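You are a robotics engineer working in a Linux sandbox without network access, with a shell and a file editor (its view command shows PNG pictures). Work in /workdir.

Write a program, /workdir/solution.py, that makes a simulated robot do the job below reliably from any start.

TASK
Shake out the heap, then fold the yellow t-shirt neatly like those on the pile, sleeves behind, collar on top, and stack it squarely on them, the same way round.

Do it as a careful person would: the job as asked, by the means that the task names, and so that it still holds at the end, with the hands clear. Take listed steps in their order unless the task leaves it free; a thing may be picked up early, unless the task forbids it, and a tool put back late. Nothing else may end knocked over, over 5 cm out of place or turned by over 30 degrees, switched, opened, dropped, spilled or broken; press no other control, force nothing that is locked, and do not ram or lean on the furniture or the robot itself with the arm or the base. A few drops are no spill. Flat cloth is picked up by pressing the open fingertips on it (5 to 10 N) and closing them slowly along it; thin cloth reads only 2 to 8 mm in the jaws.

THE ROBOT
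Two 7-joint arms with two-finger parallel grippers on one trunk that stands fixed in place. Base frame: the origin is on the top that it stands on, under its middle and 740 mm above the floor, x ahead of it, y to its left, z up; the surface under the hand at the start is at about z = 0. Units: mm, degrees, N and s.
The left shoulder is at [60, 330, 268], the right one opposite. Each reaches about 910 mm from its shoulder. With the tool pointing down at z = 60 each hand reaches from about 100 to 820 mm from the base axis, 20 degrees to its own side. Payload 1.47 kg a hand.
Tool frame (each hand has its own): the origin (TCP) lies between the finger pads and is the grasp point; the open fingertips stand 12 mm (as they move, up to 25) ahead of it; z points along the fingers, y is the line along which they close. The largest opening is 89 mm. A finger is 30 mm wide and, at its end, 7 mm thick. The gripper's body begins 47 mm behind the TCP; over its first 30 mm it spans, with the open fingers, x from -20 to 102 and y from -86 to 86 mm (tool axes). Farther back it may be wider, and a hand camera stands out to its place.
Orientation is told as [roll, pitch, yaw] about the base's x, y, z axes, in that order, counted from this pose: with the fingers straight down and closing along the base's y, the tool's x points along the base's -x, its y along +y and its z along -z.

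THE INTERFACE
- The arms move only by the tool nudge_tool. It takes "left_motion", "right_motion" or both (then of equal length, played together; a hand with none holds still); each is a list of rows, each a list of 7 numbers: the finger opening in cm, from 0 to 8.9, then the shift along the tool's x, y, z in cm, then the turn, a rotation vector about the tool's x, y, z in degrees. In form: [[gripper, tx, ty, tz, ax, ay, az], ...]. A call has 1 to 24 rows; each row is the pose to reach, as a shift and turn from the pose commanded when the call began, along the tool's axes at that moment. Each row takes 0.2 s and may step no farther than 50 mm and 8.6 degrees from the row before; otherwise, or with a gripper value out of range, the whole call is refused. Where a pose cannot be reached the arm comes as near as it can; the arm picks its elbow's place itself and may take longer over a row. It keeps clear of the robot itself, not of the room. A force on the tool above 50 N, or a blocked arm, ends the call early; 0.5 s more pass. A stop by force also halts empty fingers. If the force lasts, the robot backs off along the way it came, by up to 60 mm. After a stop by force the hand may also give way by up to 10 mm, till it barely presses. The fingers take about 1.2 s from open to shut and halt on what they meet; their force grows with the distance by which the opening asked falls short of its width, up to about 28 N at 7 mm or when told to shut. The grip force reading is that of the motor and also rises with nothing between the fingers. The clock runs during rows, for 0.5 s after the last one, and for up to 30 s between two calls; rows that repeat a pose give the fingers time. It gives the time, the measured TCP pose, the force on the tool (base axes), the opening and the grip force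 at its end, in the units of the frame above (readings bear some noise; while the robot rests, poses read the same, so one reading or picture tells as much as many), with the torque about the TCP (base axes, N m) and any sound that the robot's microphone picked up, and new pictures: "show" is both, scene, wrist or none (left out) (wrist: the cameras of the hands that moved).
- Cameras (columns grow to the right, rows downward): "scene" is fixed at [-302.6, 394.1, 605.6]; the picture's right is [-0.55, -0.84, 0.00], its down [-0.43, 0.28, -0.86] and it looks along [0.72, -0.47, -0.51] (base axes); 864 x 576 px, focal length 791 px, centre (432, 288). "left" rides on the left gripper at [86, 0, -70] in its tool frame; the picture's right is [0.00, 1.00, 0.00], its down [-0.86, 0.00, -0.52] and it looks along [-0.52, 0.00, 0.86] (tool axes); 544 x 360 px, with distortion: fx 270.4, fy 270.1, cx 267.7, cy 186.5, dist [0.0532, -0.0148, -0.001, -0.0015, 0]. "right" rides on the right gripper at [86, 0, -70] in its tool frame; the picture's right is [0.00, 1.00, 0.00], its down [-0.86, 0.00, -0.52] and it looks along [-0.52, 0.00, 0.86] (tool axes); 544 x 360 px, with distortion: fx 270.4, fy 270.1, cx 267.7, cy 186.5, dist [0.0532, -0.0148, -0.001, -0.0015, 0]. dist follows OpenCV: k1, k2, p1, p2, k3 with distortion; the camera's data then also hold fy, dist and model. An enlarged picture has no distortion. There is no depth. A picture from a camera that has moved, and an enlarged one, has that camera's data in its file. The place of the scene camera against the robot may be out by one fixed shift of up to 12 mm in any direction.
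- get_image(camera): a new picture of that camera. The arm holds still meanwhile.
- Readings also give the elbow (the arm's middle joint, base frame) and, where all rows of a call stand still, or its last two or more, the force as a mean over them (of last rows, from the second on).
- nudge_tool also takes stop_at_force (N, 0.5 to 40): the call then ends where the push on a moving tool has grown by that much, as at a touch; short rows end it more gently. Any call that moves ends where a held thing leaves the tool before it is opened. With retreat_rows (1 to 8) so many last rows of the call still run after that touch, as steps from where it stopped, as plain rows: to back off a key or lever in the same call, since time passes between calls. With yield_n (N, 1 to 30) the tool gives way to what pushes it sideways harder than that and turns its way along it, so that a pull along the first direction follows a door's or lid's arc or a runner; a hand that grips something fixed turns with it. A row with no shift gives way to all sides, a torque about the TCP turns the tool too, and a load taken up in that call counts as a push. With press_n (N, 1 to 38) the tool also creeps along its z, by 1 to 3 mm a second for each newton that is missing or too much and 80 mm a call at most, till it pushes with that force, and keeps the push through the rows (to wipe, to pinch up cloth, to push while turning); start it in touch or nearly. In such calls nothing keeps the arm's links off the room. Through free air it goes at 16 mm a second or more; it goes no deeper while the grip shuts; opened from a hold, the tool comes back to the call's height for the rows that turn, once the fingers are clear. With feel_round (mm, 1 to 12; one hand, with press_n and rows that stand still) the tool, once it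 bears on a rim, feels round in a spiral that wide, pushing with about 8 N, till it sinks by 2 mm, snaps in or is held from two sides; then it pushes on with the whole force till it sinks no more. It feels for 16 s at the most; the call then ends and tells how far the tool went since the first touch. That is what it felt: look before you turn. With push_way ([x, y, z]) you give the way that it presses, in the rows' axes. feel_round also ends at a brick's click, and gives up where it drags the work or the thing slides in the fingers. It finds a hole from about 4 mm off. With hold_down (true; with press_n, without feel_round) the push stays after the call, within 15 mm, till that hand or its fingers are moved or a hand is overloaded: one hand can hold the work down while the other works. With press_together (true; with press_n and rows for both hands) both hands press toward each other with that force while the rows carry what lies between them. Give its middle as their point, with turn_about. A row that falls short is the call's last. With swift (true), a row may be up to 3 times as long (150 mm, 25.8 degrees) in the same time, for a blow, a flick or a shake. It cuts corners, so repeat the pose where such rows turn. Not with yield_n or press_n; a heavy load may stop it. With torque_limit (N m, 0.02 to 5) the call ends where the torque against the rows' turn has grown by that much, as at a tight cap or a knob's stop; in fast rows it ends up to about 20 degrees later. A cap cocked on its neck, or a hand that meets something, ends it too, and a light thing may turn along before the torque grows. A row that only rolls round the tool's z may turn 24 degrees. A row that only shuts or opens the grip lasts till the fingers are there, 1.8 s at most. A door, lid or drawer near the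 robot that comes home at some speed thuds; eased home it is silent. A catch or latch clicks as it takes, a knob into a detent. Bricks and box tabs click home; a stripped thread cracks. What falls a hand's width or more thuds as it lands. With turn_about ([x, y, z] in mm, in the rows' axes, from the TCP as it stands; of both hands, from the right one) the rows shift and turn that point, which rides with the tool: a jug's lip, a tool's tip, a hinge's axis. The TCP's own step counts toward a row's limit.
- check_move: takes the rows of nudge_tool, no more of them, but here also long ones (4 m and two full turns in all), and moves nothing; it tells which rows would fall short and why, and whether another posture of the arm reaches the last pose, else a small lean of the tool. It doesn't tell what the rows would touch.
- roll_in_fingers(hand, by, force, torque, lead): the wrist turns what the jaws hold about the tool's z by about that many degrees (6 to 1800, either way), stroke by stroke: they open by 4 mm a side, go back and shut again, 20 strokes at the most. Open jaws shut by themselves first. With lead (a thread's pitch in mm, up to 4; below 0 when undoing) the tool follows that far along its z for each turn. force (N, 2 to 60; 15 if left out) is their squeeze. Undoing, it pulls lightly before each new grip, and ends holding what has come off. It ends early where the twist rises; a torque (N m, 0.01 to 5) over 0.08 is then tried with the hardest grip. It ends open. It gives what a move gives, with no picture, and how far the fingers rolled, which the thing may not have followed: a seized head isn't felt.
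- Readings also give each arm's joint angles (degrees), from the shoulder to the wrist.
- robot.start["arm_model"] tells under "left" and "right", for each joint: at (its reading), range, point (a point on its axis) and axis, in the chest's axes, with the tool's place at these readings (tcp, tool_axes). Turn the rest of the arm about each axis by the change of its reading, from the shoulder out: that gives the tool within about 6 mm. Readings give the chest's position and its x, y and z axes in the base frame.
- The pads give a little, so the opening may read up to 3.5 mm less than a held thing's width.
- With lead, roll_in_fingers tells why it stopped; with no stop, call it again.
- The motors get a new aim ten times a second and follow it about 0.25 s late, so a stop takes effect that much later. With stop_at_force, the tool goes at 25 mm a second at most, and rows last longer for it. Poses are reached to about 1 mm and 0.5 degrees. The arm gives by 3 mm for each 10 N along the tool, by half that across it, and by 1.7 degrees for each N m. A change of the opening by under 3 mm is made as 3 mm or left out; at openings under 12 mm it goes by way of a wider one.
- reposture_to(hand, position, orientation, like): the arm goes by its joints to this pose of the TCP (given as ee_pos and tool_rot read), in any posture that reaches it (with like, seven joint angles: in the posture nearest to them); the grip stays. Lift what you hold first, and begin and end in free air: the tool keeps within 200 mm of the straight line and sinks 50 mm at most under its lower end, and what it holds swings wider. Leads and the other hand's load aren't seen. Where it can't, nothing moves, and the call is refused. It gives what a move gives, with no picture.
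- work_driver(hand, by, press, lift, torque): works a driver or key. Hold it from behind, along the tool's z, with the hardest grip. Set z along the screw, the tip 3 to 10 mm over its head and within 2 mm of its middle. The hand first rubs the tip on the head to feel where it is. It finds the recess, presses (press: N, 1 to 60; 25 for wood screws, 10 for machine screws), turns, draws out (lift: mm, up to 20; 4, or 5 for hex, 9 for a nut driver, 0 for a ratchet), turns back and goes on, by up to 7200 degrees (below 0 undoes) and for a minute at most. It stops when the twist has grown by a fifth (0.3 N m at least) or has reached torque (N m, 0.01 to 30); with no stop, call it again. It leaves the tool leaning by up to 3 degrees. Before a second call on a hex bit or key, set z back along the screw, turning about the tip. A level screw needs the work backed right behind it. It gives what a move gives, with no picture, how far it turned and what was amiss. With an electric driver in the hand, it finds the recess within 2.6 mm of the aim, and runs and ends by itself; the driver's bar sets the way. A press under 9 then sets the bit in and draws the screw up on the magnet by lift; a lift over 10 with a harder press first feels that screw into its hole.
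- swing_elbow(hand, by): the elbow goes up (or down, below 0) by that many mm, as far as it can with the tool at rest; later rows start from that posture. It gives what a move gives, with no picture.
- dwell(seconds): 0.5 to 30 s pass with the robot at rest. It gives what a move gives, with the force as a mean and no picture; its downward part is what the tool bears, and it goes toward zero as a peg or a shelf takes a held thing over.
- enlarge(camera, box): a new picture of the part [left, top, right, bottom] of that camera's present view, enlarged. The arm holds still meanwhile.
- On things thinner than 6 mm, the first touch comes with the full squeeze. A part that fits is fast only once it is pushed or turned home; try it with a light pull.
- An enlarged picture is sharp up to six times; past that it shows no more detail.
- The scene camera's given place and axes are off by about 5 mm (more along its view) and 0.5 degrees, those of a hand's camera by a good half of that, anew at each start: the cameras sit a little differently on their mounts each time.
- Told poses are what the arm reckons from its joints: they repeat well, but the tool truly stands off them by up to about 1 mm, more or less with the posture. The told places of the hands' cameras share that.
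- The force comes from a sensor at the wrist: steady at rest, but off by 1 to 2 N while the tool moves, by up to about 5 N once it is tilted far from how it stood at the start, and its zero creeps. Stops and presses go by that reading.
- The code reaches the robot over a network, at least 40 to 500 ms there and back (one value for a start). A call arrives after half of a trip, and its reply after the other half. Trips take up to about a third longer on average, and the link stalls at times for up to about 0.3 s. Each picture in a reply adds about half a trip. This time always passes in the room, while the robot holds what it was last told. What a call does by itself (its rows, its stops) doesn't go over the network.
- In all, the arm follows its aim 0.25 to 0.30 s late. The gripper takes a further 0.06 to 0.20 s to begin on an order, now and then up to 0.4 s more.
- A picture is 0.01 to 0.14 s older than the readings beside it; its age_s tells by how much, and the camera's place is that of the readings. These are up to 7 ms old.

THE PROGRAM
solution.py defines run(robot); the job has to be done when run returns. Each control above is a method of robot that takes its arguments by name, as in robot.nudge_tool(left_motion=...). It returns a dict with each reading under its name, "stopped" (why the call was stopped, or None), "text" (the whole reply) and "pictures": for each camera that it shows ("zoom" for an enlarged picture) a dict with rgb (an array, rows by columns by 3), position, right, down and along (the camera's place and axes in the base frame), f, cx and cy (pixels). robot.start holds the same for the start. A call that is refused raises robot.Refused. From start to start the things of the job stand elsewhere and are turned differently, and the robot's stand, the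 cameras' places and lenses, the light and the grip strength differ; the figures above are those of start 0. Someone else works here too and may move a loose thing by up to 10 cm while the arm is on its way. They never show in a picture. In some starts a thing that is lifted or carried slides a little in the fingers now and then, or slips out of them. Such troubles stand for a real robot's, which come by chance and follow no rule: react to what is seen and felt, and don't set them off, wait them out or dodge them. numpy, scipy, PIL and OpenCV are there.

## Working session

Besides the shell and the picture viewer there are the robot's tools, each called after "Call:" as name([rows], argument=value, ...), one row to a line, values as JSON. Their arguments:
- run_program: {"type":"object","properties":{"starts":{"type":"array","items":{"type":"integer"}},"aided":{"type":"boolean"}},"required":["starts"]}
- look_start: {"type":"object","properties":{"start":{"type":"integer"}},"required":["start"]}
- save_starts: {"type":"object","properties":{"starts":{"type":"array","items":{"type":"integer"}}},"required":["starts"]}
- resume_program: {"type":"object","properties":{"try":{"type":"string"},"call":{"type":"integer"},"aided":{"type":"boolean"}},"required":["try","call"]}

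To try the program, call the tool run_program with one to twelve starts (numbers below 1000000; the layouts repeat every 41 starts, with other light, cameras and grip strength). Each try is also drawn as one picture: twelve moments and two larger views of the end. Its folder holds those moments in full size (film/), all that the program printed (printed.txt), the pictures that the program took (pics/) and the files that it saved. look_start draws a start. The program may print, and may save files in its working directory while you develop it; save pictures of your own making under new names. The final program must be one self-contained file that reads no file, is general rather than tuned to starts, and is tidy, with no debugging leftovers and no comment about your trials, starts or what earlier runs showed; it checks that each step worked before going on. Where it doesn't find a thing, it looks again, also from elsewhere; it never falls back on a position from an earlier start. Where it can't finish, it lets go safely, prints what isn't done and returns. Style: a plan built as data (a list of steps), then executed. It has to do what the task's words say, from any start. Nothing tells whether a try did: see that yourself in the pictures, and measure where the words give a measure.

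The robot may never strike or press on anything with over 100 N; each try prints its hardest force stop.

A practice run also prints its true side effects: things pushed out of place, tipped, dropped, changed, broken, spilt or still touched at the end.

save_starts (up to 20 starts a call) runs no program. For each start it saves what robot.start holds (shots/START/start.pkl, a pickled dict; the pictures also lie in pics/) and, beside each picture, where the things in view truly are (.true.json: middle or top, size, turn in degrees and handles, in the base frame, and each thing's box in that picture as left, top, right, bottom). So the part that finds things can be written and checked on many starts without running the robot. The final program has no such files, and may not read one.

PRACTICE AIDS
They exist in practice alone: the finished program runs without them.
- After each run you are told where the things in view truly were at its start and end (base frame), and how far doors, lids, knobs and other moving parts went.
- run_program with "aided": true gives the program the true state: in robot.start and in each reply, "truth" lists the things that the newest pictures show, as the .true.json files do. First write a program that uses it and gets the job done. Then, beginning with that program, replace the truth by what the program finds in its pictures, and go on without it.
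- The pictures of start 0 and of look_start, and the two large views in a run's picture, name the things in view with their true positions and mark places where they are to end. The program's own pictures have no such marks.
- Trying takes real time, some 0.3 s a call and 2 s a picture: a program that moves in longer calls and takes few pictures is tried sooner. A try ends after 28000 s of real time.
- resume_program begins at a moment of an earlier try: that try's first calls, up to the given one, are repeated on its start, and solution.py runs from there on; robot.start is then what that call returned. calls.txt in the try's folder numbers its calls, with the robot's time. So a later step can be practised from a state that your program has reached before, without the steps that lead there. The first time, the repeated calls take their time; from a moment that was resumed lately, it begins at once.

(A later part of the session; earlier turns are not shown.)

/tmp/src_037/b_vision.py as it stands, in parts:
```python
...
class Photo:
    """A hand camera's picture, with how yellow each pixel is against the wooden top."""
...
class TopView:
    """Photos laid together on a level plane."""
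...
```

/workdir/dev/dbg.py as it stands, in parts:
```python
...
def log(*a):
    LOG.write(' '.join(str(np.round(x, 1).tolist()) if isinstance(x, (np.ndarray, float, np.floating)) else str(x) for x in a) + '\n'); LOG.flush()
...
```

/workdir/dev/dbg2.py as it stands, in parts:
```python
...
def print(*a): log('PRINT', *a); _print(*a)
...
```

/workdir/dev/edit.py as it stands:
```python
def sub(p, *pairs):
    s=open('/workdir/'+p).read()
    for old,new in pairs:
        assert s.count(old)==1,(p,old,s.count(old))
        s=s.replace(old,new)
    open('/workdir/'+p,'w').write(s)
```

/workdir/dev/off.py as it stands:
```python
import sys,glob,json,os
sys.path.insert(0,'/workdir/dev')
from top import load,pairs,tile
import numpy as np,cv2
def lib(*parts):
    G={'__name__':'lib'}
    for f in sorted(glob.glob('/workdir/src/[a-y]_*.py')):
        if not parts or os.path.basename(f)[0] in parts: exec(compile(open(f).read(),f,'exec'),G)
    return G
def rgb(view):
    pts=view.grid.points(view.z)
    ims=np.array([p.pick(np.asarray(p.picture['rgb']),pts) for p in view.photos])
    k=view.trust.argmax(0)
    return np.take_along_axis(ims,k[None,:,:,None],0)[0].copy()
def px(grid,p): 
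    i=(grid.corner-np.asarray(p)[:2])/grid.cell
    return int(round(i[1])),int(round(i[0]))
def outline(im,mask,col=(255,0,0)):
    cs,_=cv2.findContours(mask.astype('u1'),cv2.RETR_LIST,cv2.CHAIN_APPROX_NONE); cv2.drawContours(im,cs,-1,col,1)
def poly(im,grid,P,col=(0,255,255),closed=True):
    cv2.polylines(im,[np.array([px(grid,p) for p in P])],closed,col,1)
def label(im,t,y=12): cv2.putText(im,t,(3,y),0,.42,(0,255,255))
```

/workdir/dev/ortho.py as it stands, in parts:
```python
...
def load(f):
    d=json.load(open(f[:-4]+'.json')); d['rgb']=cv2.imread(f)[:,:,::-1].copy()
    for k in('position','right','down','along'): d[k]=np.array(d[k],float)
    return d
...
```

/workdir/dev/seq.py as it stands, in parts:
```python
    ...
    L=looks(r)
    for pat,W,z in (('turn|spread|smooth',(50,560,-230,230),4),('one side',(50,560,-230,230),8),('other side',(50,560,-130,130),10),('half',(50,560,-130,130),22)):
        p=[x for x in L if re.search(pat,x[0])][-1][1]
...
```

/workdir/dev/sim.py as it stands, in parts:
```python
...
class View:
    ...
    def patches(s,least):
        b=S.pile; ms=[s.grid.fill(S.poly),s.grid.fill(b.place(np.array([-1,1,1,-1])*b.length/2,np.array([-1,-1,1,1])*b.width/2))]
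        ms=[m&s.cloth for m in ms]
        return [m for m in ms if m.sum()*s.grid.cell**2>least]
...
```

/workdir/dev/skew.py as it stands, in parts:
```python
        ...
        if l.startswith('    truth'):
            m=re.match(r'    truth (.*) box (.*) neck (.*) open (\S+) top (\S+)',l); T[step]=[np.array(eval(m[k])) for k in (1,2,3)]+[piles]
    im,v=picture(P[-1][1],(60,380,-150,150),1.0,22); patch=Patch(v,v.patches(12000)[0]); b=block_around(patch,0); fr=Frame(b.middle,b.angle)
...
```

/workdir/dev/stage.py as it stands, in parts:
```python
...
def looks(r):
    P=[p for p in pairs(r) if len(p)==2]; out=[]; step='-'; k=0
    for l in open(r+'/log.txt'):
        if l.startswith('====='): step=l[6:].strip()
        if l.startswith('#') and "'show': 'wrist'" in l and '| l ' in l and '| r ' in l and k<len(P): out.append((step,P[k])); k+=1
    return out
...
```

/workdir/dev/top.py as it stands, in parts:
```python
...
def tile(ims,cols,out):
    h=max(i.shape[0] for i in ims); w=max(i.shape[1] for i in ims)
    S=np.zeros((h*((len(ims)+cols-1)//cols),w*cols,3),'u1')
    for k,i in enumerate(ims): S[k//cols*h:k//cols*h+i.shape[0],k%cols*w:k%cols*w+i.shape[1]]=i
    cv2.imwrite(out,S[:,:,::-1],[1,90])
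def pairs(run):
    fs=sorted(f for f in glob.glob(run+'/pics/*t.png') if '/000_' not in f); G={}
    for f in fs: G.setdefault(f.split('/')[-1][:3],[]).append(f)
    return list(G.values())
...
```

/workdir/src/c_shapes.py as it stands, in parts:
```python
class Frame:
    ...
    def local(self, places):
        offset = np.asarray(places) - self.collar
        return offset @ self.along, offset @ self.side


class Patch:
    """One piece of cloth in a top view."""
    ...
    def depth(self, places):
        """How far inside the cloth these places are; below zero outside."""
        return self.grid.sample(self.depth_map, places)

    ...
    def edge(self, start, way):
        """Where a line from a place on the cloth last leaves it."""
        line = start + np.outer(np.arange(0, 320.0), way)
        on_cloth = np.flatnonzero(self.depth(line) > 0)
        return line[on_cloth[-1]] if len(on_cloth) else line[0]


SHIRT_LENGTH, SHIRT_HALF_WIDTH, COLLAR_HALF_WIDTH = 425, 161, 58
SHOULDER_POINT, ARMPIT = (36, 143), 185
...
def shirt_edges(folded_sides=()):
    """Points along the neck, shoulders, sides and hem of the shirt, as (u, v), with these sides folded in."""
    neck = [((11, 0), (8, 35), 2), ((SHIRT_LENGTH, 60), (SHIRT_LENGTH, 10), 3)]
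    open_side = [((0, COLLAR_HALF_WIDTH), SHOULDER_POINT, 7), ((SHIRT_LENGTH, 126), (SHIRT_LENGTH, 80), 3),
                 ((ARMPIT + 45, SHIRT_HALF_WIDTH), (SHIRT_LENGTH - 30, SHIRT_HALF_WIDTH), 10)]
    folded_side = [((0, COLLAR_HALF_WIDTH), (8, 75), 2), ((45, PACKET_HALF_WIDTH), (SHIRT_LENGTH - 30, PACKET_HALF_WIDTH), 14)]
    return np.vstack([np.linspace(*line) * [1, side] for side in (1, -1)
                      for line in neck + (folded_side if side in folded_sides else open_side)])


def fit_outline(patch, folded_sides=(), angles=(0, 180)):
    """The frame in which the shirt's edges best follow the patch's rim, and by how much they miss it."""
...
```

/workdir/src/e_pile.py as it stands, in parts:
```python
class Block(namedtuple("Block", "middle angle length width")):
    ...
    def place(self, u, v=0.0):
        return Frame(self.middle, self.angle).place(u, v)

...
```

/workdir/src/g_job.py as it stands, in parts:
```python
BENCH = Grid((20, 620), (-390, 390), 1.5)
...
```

```bash
cd /workdir; for r in runs/040_*; do echo $r; grep -E "TRIAL|SETBACK" $r/log.txt | cut -c1-100; done; grep -E "=====|FIT|PRINT|why|FACE|HEM" runs/040_start22/log.txt | cut -c1-300;  for s in 6 19 16; do grep -E "=====|FIT|PRINT" runs/040_start$s/log.txt | sed -n '5,16p' | cut -c1-100; done
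```

```text
runs/040_start0
TRIAL slow [4.4, 4.8] [4.4, 4.0] [29.2, 28.9] 97
TRIAL inside [6.8, 6.8] [6.8, 6.8] [29.3, 29.6] 109
TRIAL big [7.2, 7.5] [7.2, 7.2] [28.8, 28.7] 123
TRIAL base [6.8, 6.8] [6.4, 6.4] [30.7, 30.0] 136
TRIAL f15 [6.8, 6.8] [6.8, 6.4] [28.7, 28.4] 150
SETBACK out of reach
runs/040_start10
TRIAL inside [4.4, 4.1] [4.1, 3.7] [28.8, 29.1] 97
TRIAL base [4.8, 3.7] [4.8, 3.7] [29.5, 30.4] 108
TRIAL slow [5.1, 4.4] [5.1, 4.1] [29.0, 29.3] 119
TRIAL t13 [4.4, 2.4] [4.4, 2.4] [33.2, 33.5] 131
TRIAL big [7.1, 6.1] [6.5, 4.8] [28.9, 29.6] 144
TRIAL f15 [7.1, 6.5] [5.1, 4.1] [28.5, 28.8] 157
runs/040_start11
TRIAL base [3.2, 2.0] [3.2, 2.0] [30.3, 29.3] 99
SETBACK out of reach
TRIAL inside [3.6, 6.4] [3.6, 4.8] [28.9, 29.6] 115
TRIAL f15 [3.6, 6.4] [3.6, 4.0] [28.3, 29.7] 128
TRIAL slow [6.0, 4.4] [5.2, 3.6] [29.6, 29.7] 141
TRIAL big [6.8, 7.2] [6.0, 6.8] [30.1, 29.8] 154
runs/040_start12
SETBACK out of reach
TRIAL f15 [4.8, 3.6] [4.1, 3.6] [28.3, 27.7] 104
TRIAL base [5.5, 4.1] [4.8, 4.1] [28.5, 29.2] 116
TRIAL big [7.9, 7.2] [6.7, 6.7] [28.7, 28.7] 128
TRIAL inside [7.9, 7.2] [7.7, 7.2] [29.8, 28.6] 140
TRIAL slow [8.4, 7.2] [8.4, 6.7] [28.9, 28.2] 154
runs/040_start16
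TRIAL slow [4.8, 3.1] [4.8, 2.8] [29.1, 29.6] 102
TRIAL inside [6.7, 6.4] [6.7, 4.8] [29.1, 29.2] 113
TRIAL big [8.7, 5.9] [6.7, 5.3] [28.8, 29.1] 125
TRIAL base [5.3, 5.3] [4.8, 5.3] [29.6, 30.3] 137
TRIAL f15 [4.5, 4.8] [4.5, 4.5] [28.6, 28.7] 149
TRIAL t13 [3.6, 3.1] [3.6, 3.1] [33.0, 33.6] 161
runs/040_start19
TRIAL base [2.8, 3.2] [2.8, 3.2] [29.4, 29.5] 98
SETBACK out of reach
TRIAL inside [6.8, 6.0] [6.4, 5.6] [29.0, 29.2] 114
SETBACK out of reach
SETBACK out of reach
SETBACK out of reach
runs/040_start22
runs/040_start23
TRIAL t13 [1.7, 1.7] [1.7, 1.7] [33.1, 32.0] 96
TRIAL f15 [3.6, 4.4] [3.1, 4.0] [28.3, 28.9] 108
TRIAL base [2.7, 3.6] [2.7, 3.6] [30.4, 31.0] 120
TRIAL big [5.2, 6.3] [4.8, 5.2] [29.4, 29.4] 132
TRIAL inside [6.3, 5.2] [6.1, 4.8] [28.8, 29.6] 145
TRIAL slow [4.0, 3.6] [4.0, 3.1] [28.7, 29.3] 157
runs/040_start27
TRIAL big [7.5, 6.3] [6.9, 6.0] [29.1, 29.5] 98
TRIAL slow [5.1, 5.1] [4.5, 4.5] [28.9, 29.0] 109
TRIAL f15 [4.8, 4.8] [4.5, 4.8] [28.6, 28.6] 120
TRIAL inside [6.0, 6.0] [5.7, 4.8] [28.8, 29.4] 131
TRIAL t13 [4.5, 4.8] [3.3, 4.8] [28.9, 32.6] 142
TRIAL base [4.8, 4.8] [4.5, 4.5] [29.3, 28.8] 153
runs/040_start3
TRIAL f15 [3.4, 4.2] [3.4, 3.4] [28.3, 28.1] 99
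TRIAL big [8.0, 6.8] [7.6, 6.8] [28.8, 28.7] 112
SETBACK out of reach
TRIAL slow [3.4, 6.8] [3.4, 6.8] [29.6, 29.8] 131
TRIAL base [4.2, 6.5] [4.2, 6.5] [29.2, 30.8] 144
TRIAL inside [6.5, 6.1] [5.7, 5.3] [29.5, 29.9] 157
runs/040_start6
TRIAL big [6.1, 6.7] [4.8, 6.3] [28.7, 28.7] 98
TRIAL slow [5.2, 5.7] [5.2, 5.7] [28.8, 28.5] 110
TRIAL f15 [6.1, 6.1] [5.7, 6.1] [28.4, 28.5] 122
TRIAL inside [5.7, 6.3] [5.2, 6.1] [29.6, 29.3] 134
SETBACK out of reach
TRIAL base [4.8, 7.1] [4.8, 7.1] [29.4, 28.8] 152
runs/040_start9
TRIAL f15 [3.7, 3.1] [3.7, 2.8] [28.7, 28.9] 98
TRIAL big [6.5, 7.8] [5.9, 5.3] [28.9, 29.3] 110
TRIAL t13 [4.3, 5.6] [4.3, 5.3] [33.6, 33.9] 121
TRIAL slow [4.7, 5.3] [4.3, 4.7] [29.1, 29.0] 133
TRIAL base [4.3, 5.3] [4.3, 5.3] [29.1, 29.7] 145
TRIAL inside [5.3, 8.1] [4.7, 7.8] [29.4, 29.8] 156
===== find the pile
===== shake out the heap
FIT () [-112.5, 41.3] 1.7 miss 77.7 163.3
HEM [216.9, 171.2] [225.2, -140.5] 311.8
===== spread the shirt
HEM [216.9, 171.2] [225.2, -140.5] 311.8
FIT () [507.8, -7.8] 178.7 miss 2.0 4.8
===== turn it face down
FACE up [507.8, -7.8] 178.7 seen True
HEM [412.1, 148.9] [396.4, -146.2] 295.5
HEM [412.1, 148.9] [396.4, -146.2] 295.5
FIT () [168.1, -5.9] 4.5 miss 8.3 23.0
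PRINT turn it face down: it has not come out right
HEM [582.1, 177.2] [594.1, -98.1] 275.5
FIT () [167.7, -6.8] 4.5 miss 9.7 24.1
FIT () [167.7, -6.8] 4.5 miss 9.7 24.1
===== spread the shirt
HEM [582.1, 177.2] [594.1, -98.1] 275.5
    why [(0, 'left', 'front', 4, [11, 3], [560, 154, 27, 92, 0, 0, 40], [50, 33, -32, 113, 27, 41, -86]), (0, 'right', 'front', -13, [11, 2], [577, -77, 27, -88, 0, 0, 40], [55, 41, -34, 101, 30, 47, -86]), (0, 'arms', 6, [18, 0, 0], [[425, 135, 288, 90, 0, 0, 0], [434, -97, 288, -90, 0, 0, 0]])]
PRINT spread the shirt: out of reach
HEM [582.1, 177.2] [594.1, -97.7] 275.1
FIT () [167.2, -7.7] 4.8 miss 9.6 23.3
===== spread the shirt
HEM [582.1, 177.2] [594.1, -97.7] 275.1
    why [(0, 'left', 'front', 2, [11, 3], [562, 154, 27, 92, 0, 0, 40], [50, 34, -32, 113, 27, 41, -86]), (0, 'right', 'front', -14, [11, 2], [578, -76, 27, -88, 0, 0, 40], [55, 41, -34, 101, 30, 47, -85]), (0, 'arms', 5, [18, 0, 0], [[426, 135, 288, 91, 0, 0, 0], [434, -96, 288, -89, 0, 0, 0]])]
PRINT spread the shirt: out of reach
PRINT Not done: shake out the heap
PRINT Not done: spread the shirt
PRINT Not done: turn it face down
PRINT Not done: draw it smooth
PRINT Not done: fold one side in
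PRINT Not done: fold the other side in
PRINT Not done: trials
FIT () [507.8, -11.1] 178.3 miss 3.1 6.8
===== turn it face down
FIT () [133.2, 0.7] -0.1 miss 3.1 9.4
===== draw it smooth
FIT () [88.7, -0.9] 0.1 miss 4.6 11.5
PRINT draw it smooth: it has not come out right
FIT () [88.8, -2.7] 0.6 miss 4.1 10.9
FIT () [88.8, -2.7] 0.6 miss 4.1 10.9
FIT () [88.8, -2.7] 0.6 miss 4.1 10.9
===== fold one side in
FIT (1,) [87.2, 1.9] 0.8 miss 2.3 8.0
===== fold the other side in
FIT () [507.4, -7.7] 178.8 miss 2.1 7.9
===== turn it face down
FIT () [132.7, -8.6] 1.0 miss 4.8 13.3
===== draw it smooth
FIT () [87.0, -7.8] 0.6 miss 4.6 13.3
PRINT draw it smooth: it has not come out right
FIT () [87.6, -7.5] 0.6 miss 3.4 12.4
FIT () [87.6, -7.5] 0.6 miss 3.4 12.4
FIT () [87.6, -7.5] 0.6 miss 3.4 12.4
===== fold one side in
FIT (1,) [87.5, -5.3] 0.2 miss 3.2 10.5
===== fold the other side in
FIT () [507.0, -2.7] 179.6 miss 2.5 7.1
===== turn it face down
FIT () [500.3, 0.9] 180.0 miss 4.8 12.2
===== draw it smooth
FIT () [500.3, 0.9] 180.0 miss 4.8 12.2
PRINT draw it smooth: it has not come out right
FIT () [499.6, 2.7] 180.4 miss 3.4 11.1
FIT () [499.6, 2.7] 180.4 miss 3.4 11.1
FIT () [499.6, 2.7] 180.4 miss 3.4 11.1
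===== fold one side in
FIT (1,) [498.9, 6.6] 180.5 miss 2.3 11.4
===== fold the other side in
```

```bash
cd /workdir && cat > dev/trial.py <<'EOF'
import sys,re; sys.path.insert(0,'/workdir/dev')
from off import *
k=eval(sys.argv[1]); ims=[]
for r in sys.argv[2:]:
    L=open(r+'/log.txt').read().split('\n'); P=[p for p in pairs(r) if len(p)==2]; n=0; T=[]
    for i,l in enumerate(L):
        if l.startswith('#') and "'show': 'wrist'" in l and '| l ' in l and '| r ' in l:
            if L[i+1].startswith('TRIAL'): T.append((L[i+1],P[n]))
            n+=1
    for t,p in T[k:k+1]:
        for f in p:
            im=np.array(load(f)['rgb'])[100:,92:452].astype(float); im=np.clip(im*200/np.percentile(im,97),0,255).astype('u1'); im=cv2.resize(im,None,fx=1.25,fy=1.25)
            label(im,r[9:]+' '+f.split('/')[-1][4:5]+t[5:40]); ims.append(im)
tile(ims,4,'/workdir/pics/a.jpg')
EOF
python dev/trial.py 0 runs/040_start{0,3,6,19,10,11,23,27}
```

```text
(no output)
```

View /workdir/pics/a.jpg

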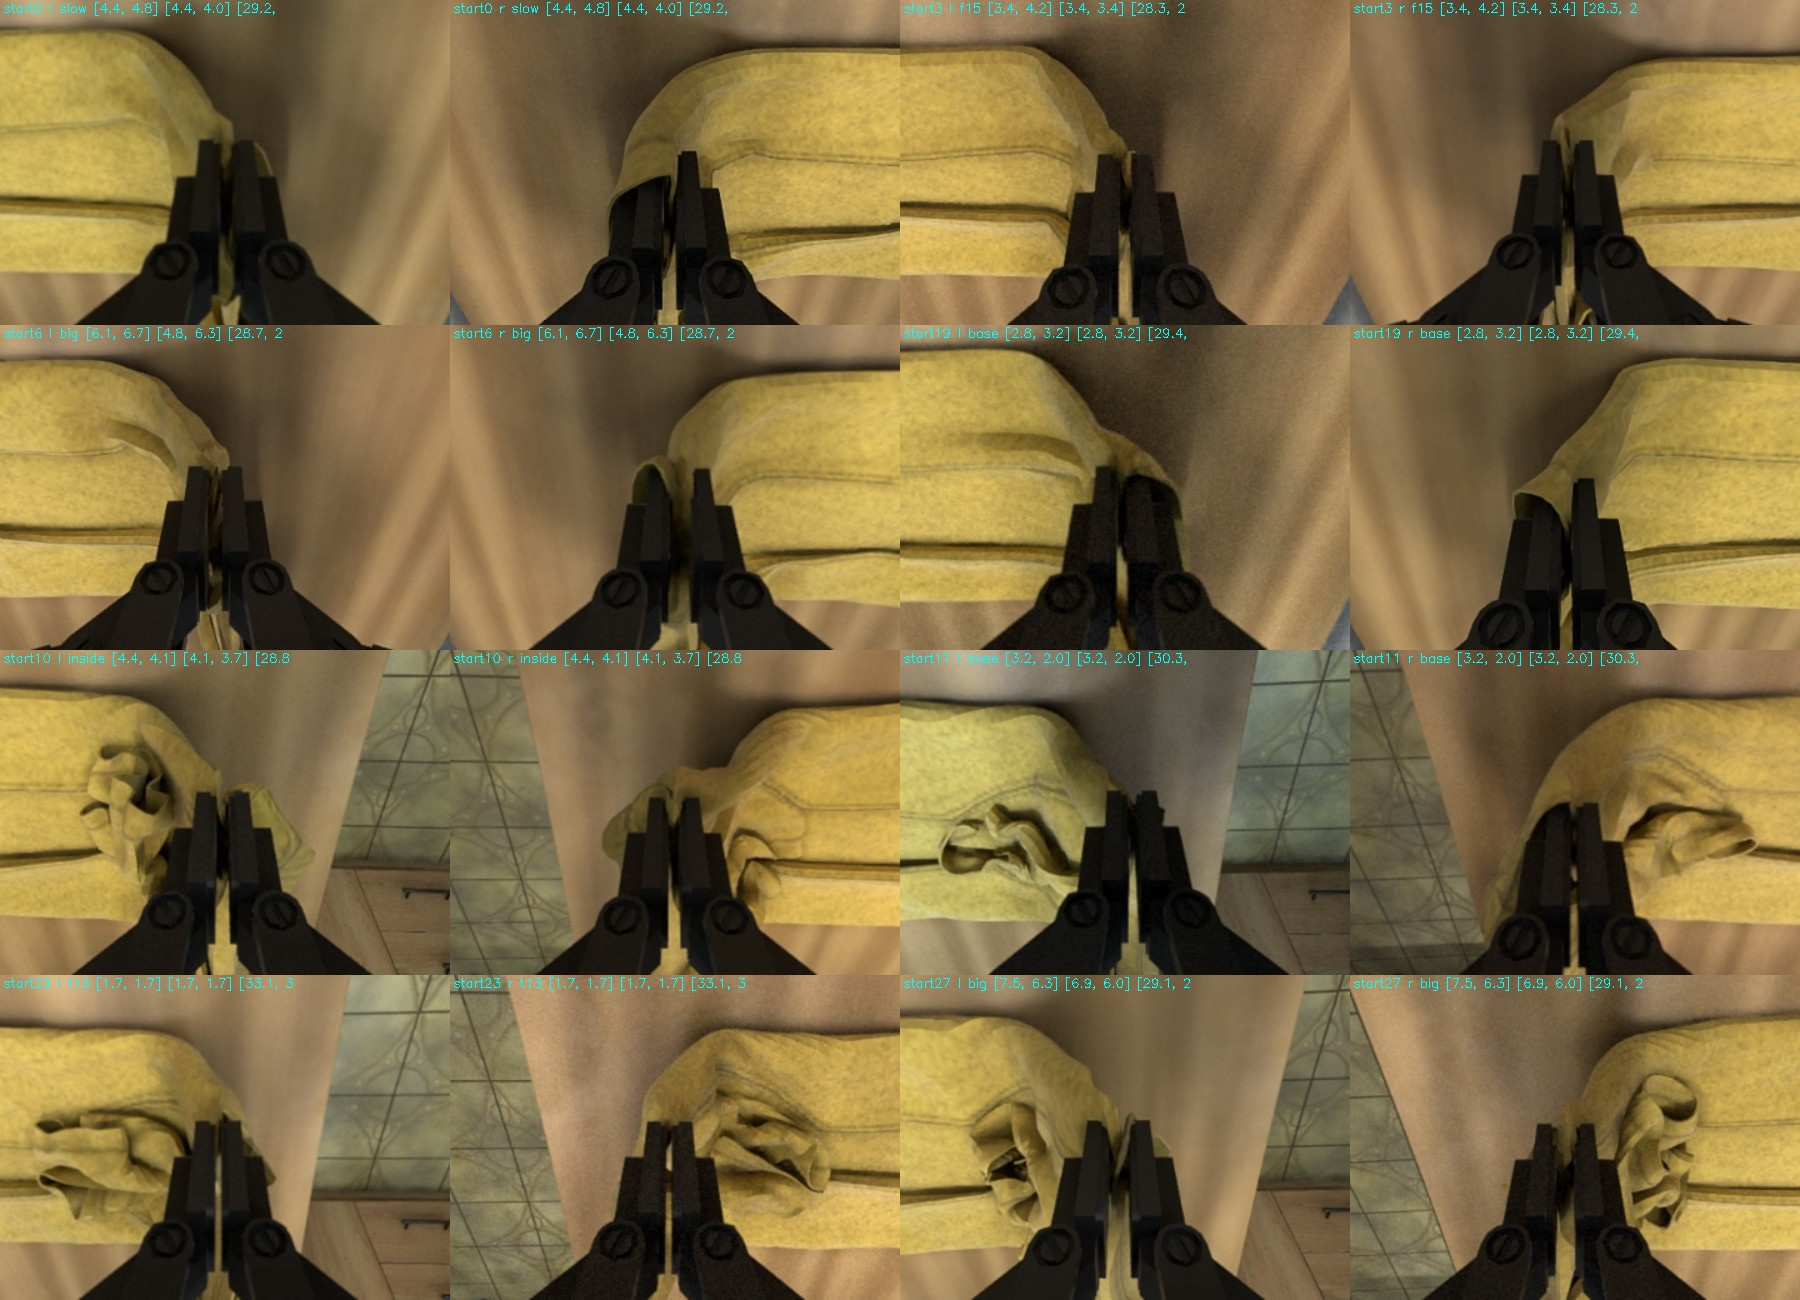

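```bash
cd /workdir
cat > dev/calib.py <<'EOF'
import sys,re; sys.path.insert(0,'/workdir/dev')
from stage import *
np.set_printoptions(linewidth=220,precision=0,suppress=True)
M=[]
for r in sys.argv[1:]:
    L=[x for x in looks(r) if re.search('turn|spread|smooth',x[0])]
    v=TopView([Photo(load(f)) for f in L[-1][1]],BENCH,3); p=min((Patch(v,m) for m in v.patches(12000)),key=lambda p:abs(p.middle[1]))
    f,m=fit_outline(p); d=p.depth(f.place(*shirt_edges().T)); M.append(d); h=len(d)//2
    u,w=f.local(p.rim)
    neckmid=(w[(u<u.min()+8)&(w>0)].max()+w[(u<u.min()+8)&(w<0)].min())/2 if ((u<u.min()+8)&(w>0)).any() and ((u<u.min()+8)&(w<0)).any() else np.nan
    print(r[5:].ljust(12),'%4.0f miss %.1f %4.1f'%(f.angle,m.mean(),m.max()),'len %.0f'%np.ptp(u),'neck %4.0f'%neckmid,'| sh',d[5:12:3],d[h+5:h+12:3],'hem',d[[14,12,h+12,h+14]],'side',d[15:25:4],d[h+15:h+25:4])
M=np.array(M); h=M.shape[1]//2; print(np.column_stack([shirt_edges()[:h],np.median(np.r_[M[:,:h],M[:,h:]],0),np.r_[M[:,:h],M[:,h:]].std(0)]).T)
EOF
python dev/calib.py runs/039_start{2,6,7,13,20,22} runs/040_start{0,3,6,12,19} runs/039_start{8,11,17,18,27} runs/040_start{9,10,11,16,23,27}
```

```text
039_start2      2 miss 4.3 12.7 len 444 neck  -18 | sh [-3. -1.  2.] [ 7. 11.  8.] hem [ 8.  3. -1.  1.] side [-1.  1.  4.] [1. 1. 2.]
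039_start6     -2 miss 3.1 10.4 len 437 neck    3 | sh [ 3. -1. -6.] [-1.  0. -3.] hem [-1. -1. -1.  2.] side [-4. -3. -7.] [-4. -3. -3.]
039_start7     -1 miss 3.4 11.0 len 449 neck    2 | sh [3. 4. 2.] [3. 1. 0.] hem [ 5.  1. 11.  8.] side [ 0. -1.  2.] [0. 0. 2.]
039_start13     1 miss 3.2 10.9 len 443 neck   -1 | sh [ 4.  2. -1.] [5. 3. 1.] hem [ 4.  2. -2.  6.] side [-2. -1. -0.] [-1. -1. -3.]
039_start20    -1 miss 3.0 12.2 len 441 neck   -4 | sh [ 0.  0. -1.] [4. 4. 2.] hem [3. 1. 1. 5.] side [-2. -2.  1.] [-4. -2.  1.]
039_start22     1 miss 3.3 10.6 len 440 neck   -6 | sh [-1. -2. -4.] [4. 7. 3.] hem [ 5. -1. -1.  2.] side [2. 2. 3.] [-1.  0.  3.]
040_start0     -2 miss 3.8 11.9 len 441 neck   -9 | sh [-2. -1.  1.] [6. 7. 4.] hem [4. 1. 3. 6.] side [2. 1. 5.] [-1.  1.  5.]
040_start3      2 miss 3.2 12.2 len 445 neck   -5 | sh [ 2.  2. -4.] [7. 4. 1.] hem [9. 5. 2. 2.] side [2. 2. 1.] [0. 0. 0.]
040_start6      0 miss 4.7 11.7 len 440 neck   -1 | sh [2. 2. 0.] [ 3.  3. -0.] hem [ 5. -1.  2.  5.] side [-8. -4. -4.] [-8. -7. -6.]
040_start12    -1 miss 3.9 16.7 len 442 neck  nan | sh [  1.  -0. -12.] [-0.  2. -2.] hem [ 1. -3. -4.  3.] side [-3. -3. -4.] [-8. -6. -1.]
040_start19     1 miss 4.7 13.3 len 447 neck   -1 | sh [ 4.  3. -2.] [5. 5. 3.] hem [8. 5. 8. 9.] side [1. 2. 4.] [1. 1. 3.]
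039_start8    183 miss 2.1  9.7 len 438 neck   -2 | sh [ 1. -2. -2.] [4. 1. 0.] hem [ 3. -2. -3.  2.] side [-0. -0.  0.] [-3. -0.  1.]
039_start11   179 miss 3.5 12.0 len 439 neck    6 | sh [7. 5. 3.] [ 2. -1. -3.] hem [2. 2. 2. 3.] side [-0.  2.  3.] [3. 3. 4.]
039_start17   181 miss 2.3 10.0 len 438 neck   -1 | sh [-2. -7. -9.] [-1.  0.  1.] hem [-1. -0. -2.  2.] side [1. 1. 1.] [-4. -1.  2.]
039_start18   178 miss 3.3  7.0 len 429 neck   -1 | sh [-4. -7. -6.] [-2. -3. -5.] hem [-5. -7. -2. -1.] side [-1. -2. -3.] [-4. -2. -2.]
039_start27   179 miss 2.7  9.6 len 436 neck  -13 | sh [-7. -5. -3.] [ 1.  1. -2.] hem [ 3. -3. -2. -3.] side [-3.  2.  5.] [ 3.  0. -1.]
040_start9    179 miss 3.0 10.3 len 431 neck  -11 | sh [-7. -7. -9.] [ 2. -2. -4.] hem [ 1.  0. -2. -7.] side [-2.  0.  0.] [ 0. -1. -3.]
040_start10   181 miss 2.6 10.4 len 434 neck   -1 | sh [1. 2. 3.] [ 1. -1. -3.] hem [2. 1. 2. 3.] side [2. 1. 1.] [1. 2. 4.]
040_start11   180 miss 2.6 11.3 len 441 neck    0 | sh [ 0.  1. -0.] [ 3.  0. -2.] hem [1. 4. 1. 2.] side [0. 2. 6.] [3. 3. 4.]
040_start16   180 miss 4.7 12.7 len 441 neck   -1 | sh [3. 2. 1.] [4. 3. 2.] hem [7. 6. 5. 7.] side [3. 4. 6.] [4. 4. 4.]
040_start23   180 miss 2.2 10.1 len 430 neck   -3 | sh [ -1.  -5. -10.] [ 0. -3. -4.] hem [-0. -1.  0. -2.] side [-0. -0. -1.] [-1. -1. -0.]
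040_start27   180 miss 2.4  6.6 len 435 neck   -9 | sh [-5. -6. -4.] [ 4.  1. -4.] hem [ 1.  3. -1. -1.] side [-0.  2.  3.] [1. 1. 0.]
[[ 11.   8. 425. 425. 425.   0.   6.  12.  18.  24.  30.  36. 425. 425. 425. 230. 248. 267. 285. 303. 322. 340. 358. 377. 395.]
 [  0.  35.  60.  35.  10.  58.  72.  86. 100. 115. 129. 143. 126. 103.  80. 161. 161. 161. 161. 161. 161. 161. 161. 161. 161.]
 [  8.  10.   3.   3.   4.   2.   1.   1.   1.   0.  -0.  -1.   0.   2.   3.  -0.  -0.  -0.   0.   0.  -0.   0.   1.   1.   1.]
 [  2.   3.   4.   4.   4.   3.   4.   4.   4.   4.   4.   4.   3.   4.   3.   3.   3.   3.   3.   2.   2.   3.   3.   3.   3.]]
```

```bash
cd /workdir && PYTHONPATH=dev python - <<'EOF'
from edit import sub
sub('src/c_shapes.py',('((11, 0), (8, 35), 2)','((3, 0), (-2, 35), 2)'),('= 425, 161, 58','= 427, 161, 58'))
EOF
cat > dev/calib2.py <<'EOF'
import sys,re; sys.path.insert(0,'/workdir/dev')
from stage import *
np.set_printoptions(linewidth=220,precision=0,suppress=True)
ims=[];R=[]
for r in sys.argv[1:]:
    L=[x for x in looks(r) if re.search('turn|spread|smooth',x[0])]
    step=''
    for l in open(r+'/log.txt'):
        if l.startswith('====='): step=l
        if l.startswith('    truth') and re.search('turn|spread|smooth',step): neck=np.array(eval(re.search(r'neck (.*) open',l)[1]))
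    v=TopView([Photo(load(f)) for f in L[-1][1]],BENCH,3); p=min((Patch(v,m) for m in v.patches(12000)),key=lambda p:abs(p.middle[1]))
    f,m=fit_outline(p); d=p.depth(f.place(*shirt_edges().T)); h=len(d)//2
    sh=(d[6:11].mean()-d[h+6:h+11].mean())/2/0.39
    u,w=f.local(p.places); top=(u<18)&(np.abs(w)<130); cen=w[top].mean()
    # mirror symmetry of the top edge
    vs=np.arange(-140,141.); prof=np.array([f.local(p.edge(f.place(100,x),-f.along))[0] for x in vs])
    cost=[np.abs(np.diff(np.interp(s+np.arange(0,101,10),vs,prof)-np.interp(s-np.arange(0,101,10),vs,prof))).sum() for s in range(-25,26)]
    tv=f.local(neck[:2]); R.append([tv[1],sh,cen,np.argmin(cost)-25])
    print(r[5:].ljust(12),'miss %.1f %4.1f'%(m.mean(),m.max()),'truth u %.0f v %3.0f | shoulder %3.0f centroid %3.0f mirror %3.0f'%(*tv,sh,cen,np.argmin(cost)-25))
R=np.array(R); print(R[:,0].std(),[(np.round((R[:,k]-R[:,0]).std(),1),np.round((R[:,k]-R[:,0]).mean(),1),np.round(np.polyfit(R[:,k],R[:,0],1)[0],2)) for k in (1,2,3)])
EOF
python dev/calib2.py runs/039_start{2,6,7,13,20,22} runs/040_start{0,3,6,12,19} runs/039_start{8,11,17,18,27} runs/040_start{9,10,11,16,23,27} runs/038_*
```

```text
039_start2   miss 3.3 11.1 truth u 3 v -13 | shoulder -16 centroid -19 mirror -18
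039_start6   miss 2.5  7.3 truth u 3 v   4 | shoulder  -1 centroid  -1 mirror   4
039_start7   miss 2.4  7.5 truth u 4 v   4 | shoulder   4 centroid   5 mirror  -1
039_start13  miss 2.2  5.2 truth u 3 v  -0 | shoulder  -2 centroid  -2 mirror  -1
039_start20  miss 1.9  4.0 truth u 1 v   3 | shoulder  -4 centroid  -6 mirror  -3
039_start22  miss 2.3  6.8 truth u 1 v  -4 | shoulder -10 centroid -12 mirror  -5
040_start0   miss 2.7  6.8 truth u -2 v  -6 | shoulder -10 centroid -13 mirror  -6
040_start3   miss 2.0  7.6 truth u -1 v  -2 | shoulder  -4 centroid  -4 mirror  -5
040_start6   miss 3.6  8.9 truth u 0 v   0 | shoulder  -3 centroid  -4 mirror   1
040_start12  miss 3.3 11.6 truth u 4 v  17 | shoulder  -2 centroid  -1 mirror  18
040_start19  miss 3.6  7.4 truth u 2 v   5 | shoulder  -4 centroid  -3 mirror   2
039_start8   miss 1.3  4.7 truth u 3 v  -4 | shoulder  -4 centroid  -5 mirror   0
039_start11  miss 2.4  6.7 truth u -1 v   5 | shoulder   8 centroid   8 mirror   4
039_start17  miss 2.2 10.0 truth u 2 v   3 | shoulder  -9 centroid  -7 mirror   3
039_start18  miss 3.9 10.5 truth u 6 v   1 | shoulder  -3 centroid  -6 mirror   0
039_start27  miss 2.5  9.7 truth u 5 v  -2 | shoulder  -6 centroid  -7 mirror  -3
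040_start9   miss 3.0 10.7 truth u 1 v  -6 | shoulder  -7 centroid  -6 mirror  -7
040_start10  miss 1.5  3.9 truth u -3 v   4 | shoulder   3 centroid   2 mirror   0
040_start11  miss 1.9  5.5 truth u 1 v  -3 | shoulder   1 centroid   2 mirror  -4
040_start16  miss 3.6  5.7 truth u -2 v   1 | shoulder  -1 centroid  -2 mirror   0
040_start23  miss 2.4  9.9 truth u 6 v   0 | shoulder  -3 centroid  -3 mirror   2
040_start27  miss 2.7  6.0 truth u 4 v  -8 | shoulder  -7 centroid -10 mirror  -6
038_start1   miss 1.3  3.8 truth u 0 v  -2 | shoulder  -2 centroid  -3 mirror  -5
038_start10  miss 2.0  8.8 truth u -0 v  -3 | shoulder  -0 centroid   5 mirror  -7
038_start11  miss 2.4  8.5 truth u 2 v  -1 | shoulder  -1 centroid  -0 mirror  -5
038_start13  miss 7.3 17.2 truth u 9 v  11 | shoulder  -1 centroid   1 mirror  12
038_start20  miss 3.6  8.5 truth u 6 v  -6 | shoulder  -3 centroid  -2 mirror  -8
038_start21  miss 2.7  7.1 truth u 2 v  -4 | shoulder -10 centroid -12 mirror  -8
038_start27  miss 2.8  7.9 truth u 5 v  -8 | shoulder  -2 centroid  -0 mirror  -4
038_start28  miss 1.3  6.1 truth u 1 v  -3 | shoulder  -1 centroid  -3 mirror  -1
038_start5   miss 3.6 13.5 truth u 10 v   0 | shoulder  -3 centroid  -4 mirror   3
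038_start6   miss 5.7 15.0 truth u 7 v  -3 | shoulder  -1 centroid  -2 mirror  -1
038_start7   miss 1.3  3.8 truth u 8 v   6 | shoulder  -1 centroid  -3 mirror   1
038_start8   miss 1.5  5.3 truth u 2 v  -8 | shoulder  -3 centroid  -2 mirror   0
5.7559712363794935 [(np.float64(5.2), np.float64(-2.7), np.float64(0.66)), (np.float64(5.5), np.float64(-3.0), np.float64(0.55)), (np.float64(3.0), np.float64(-0.9), np.float64(0.83))]
```

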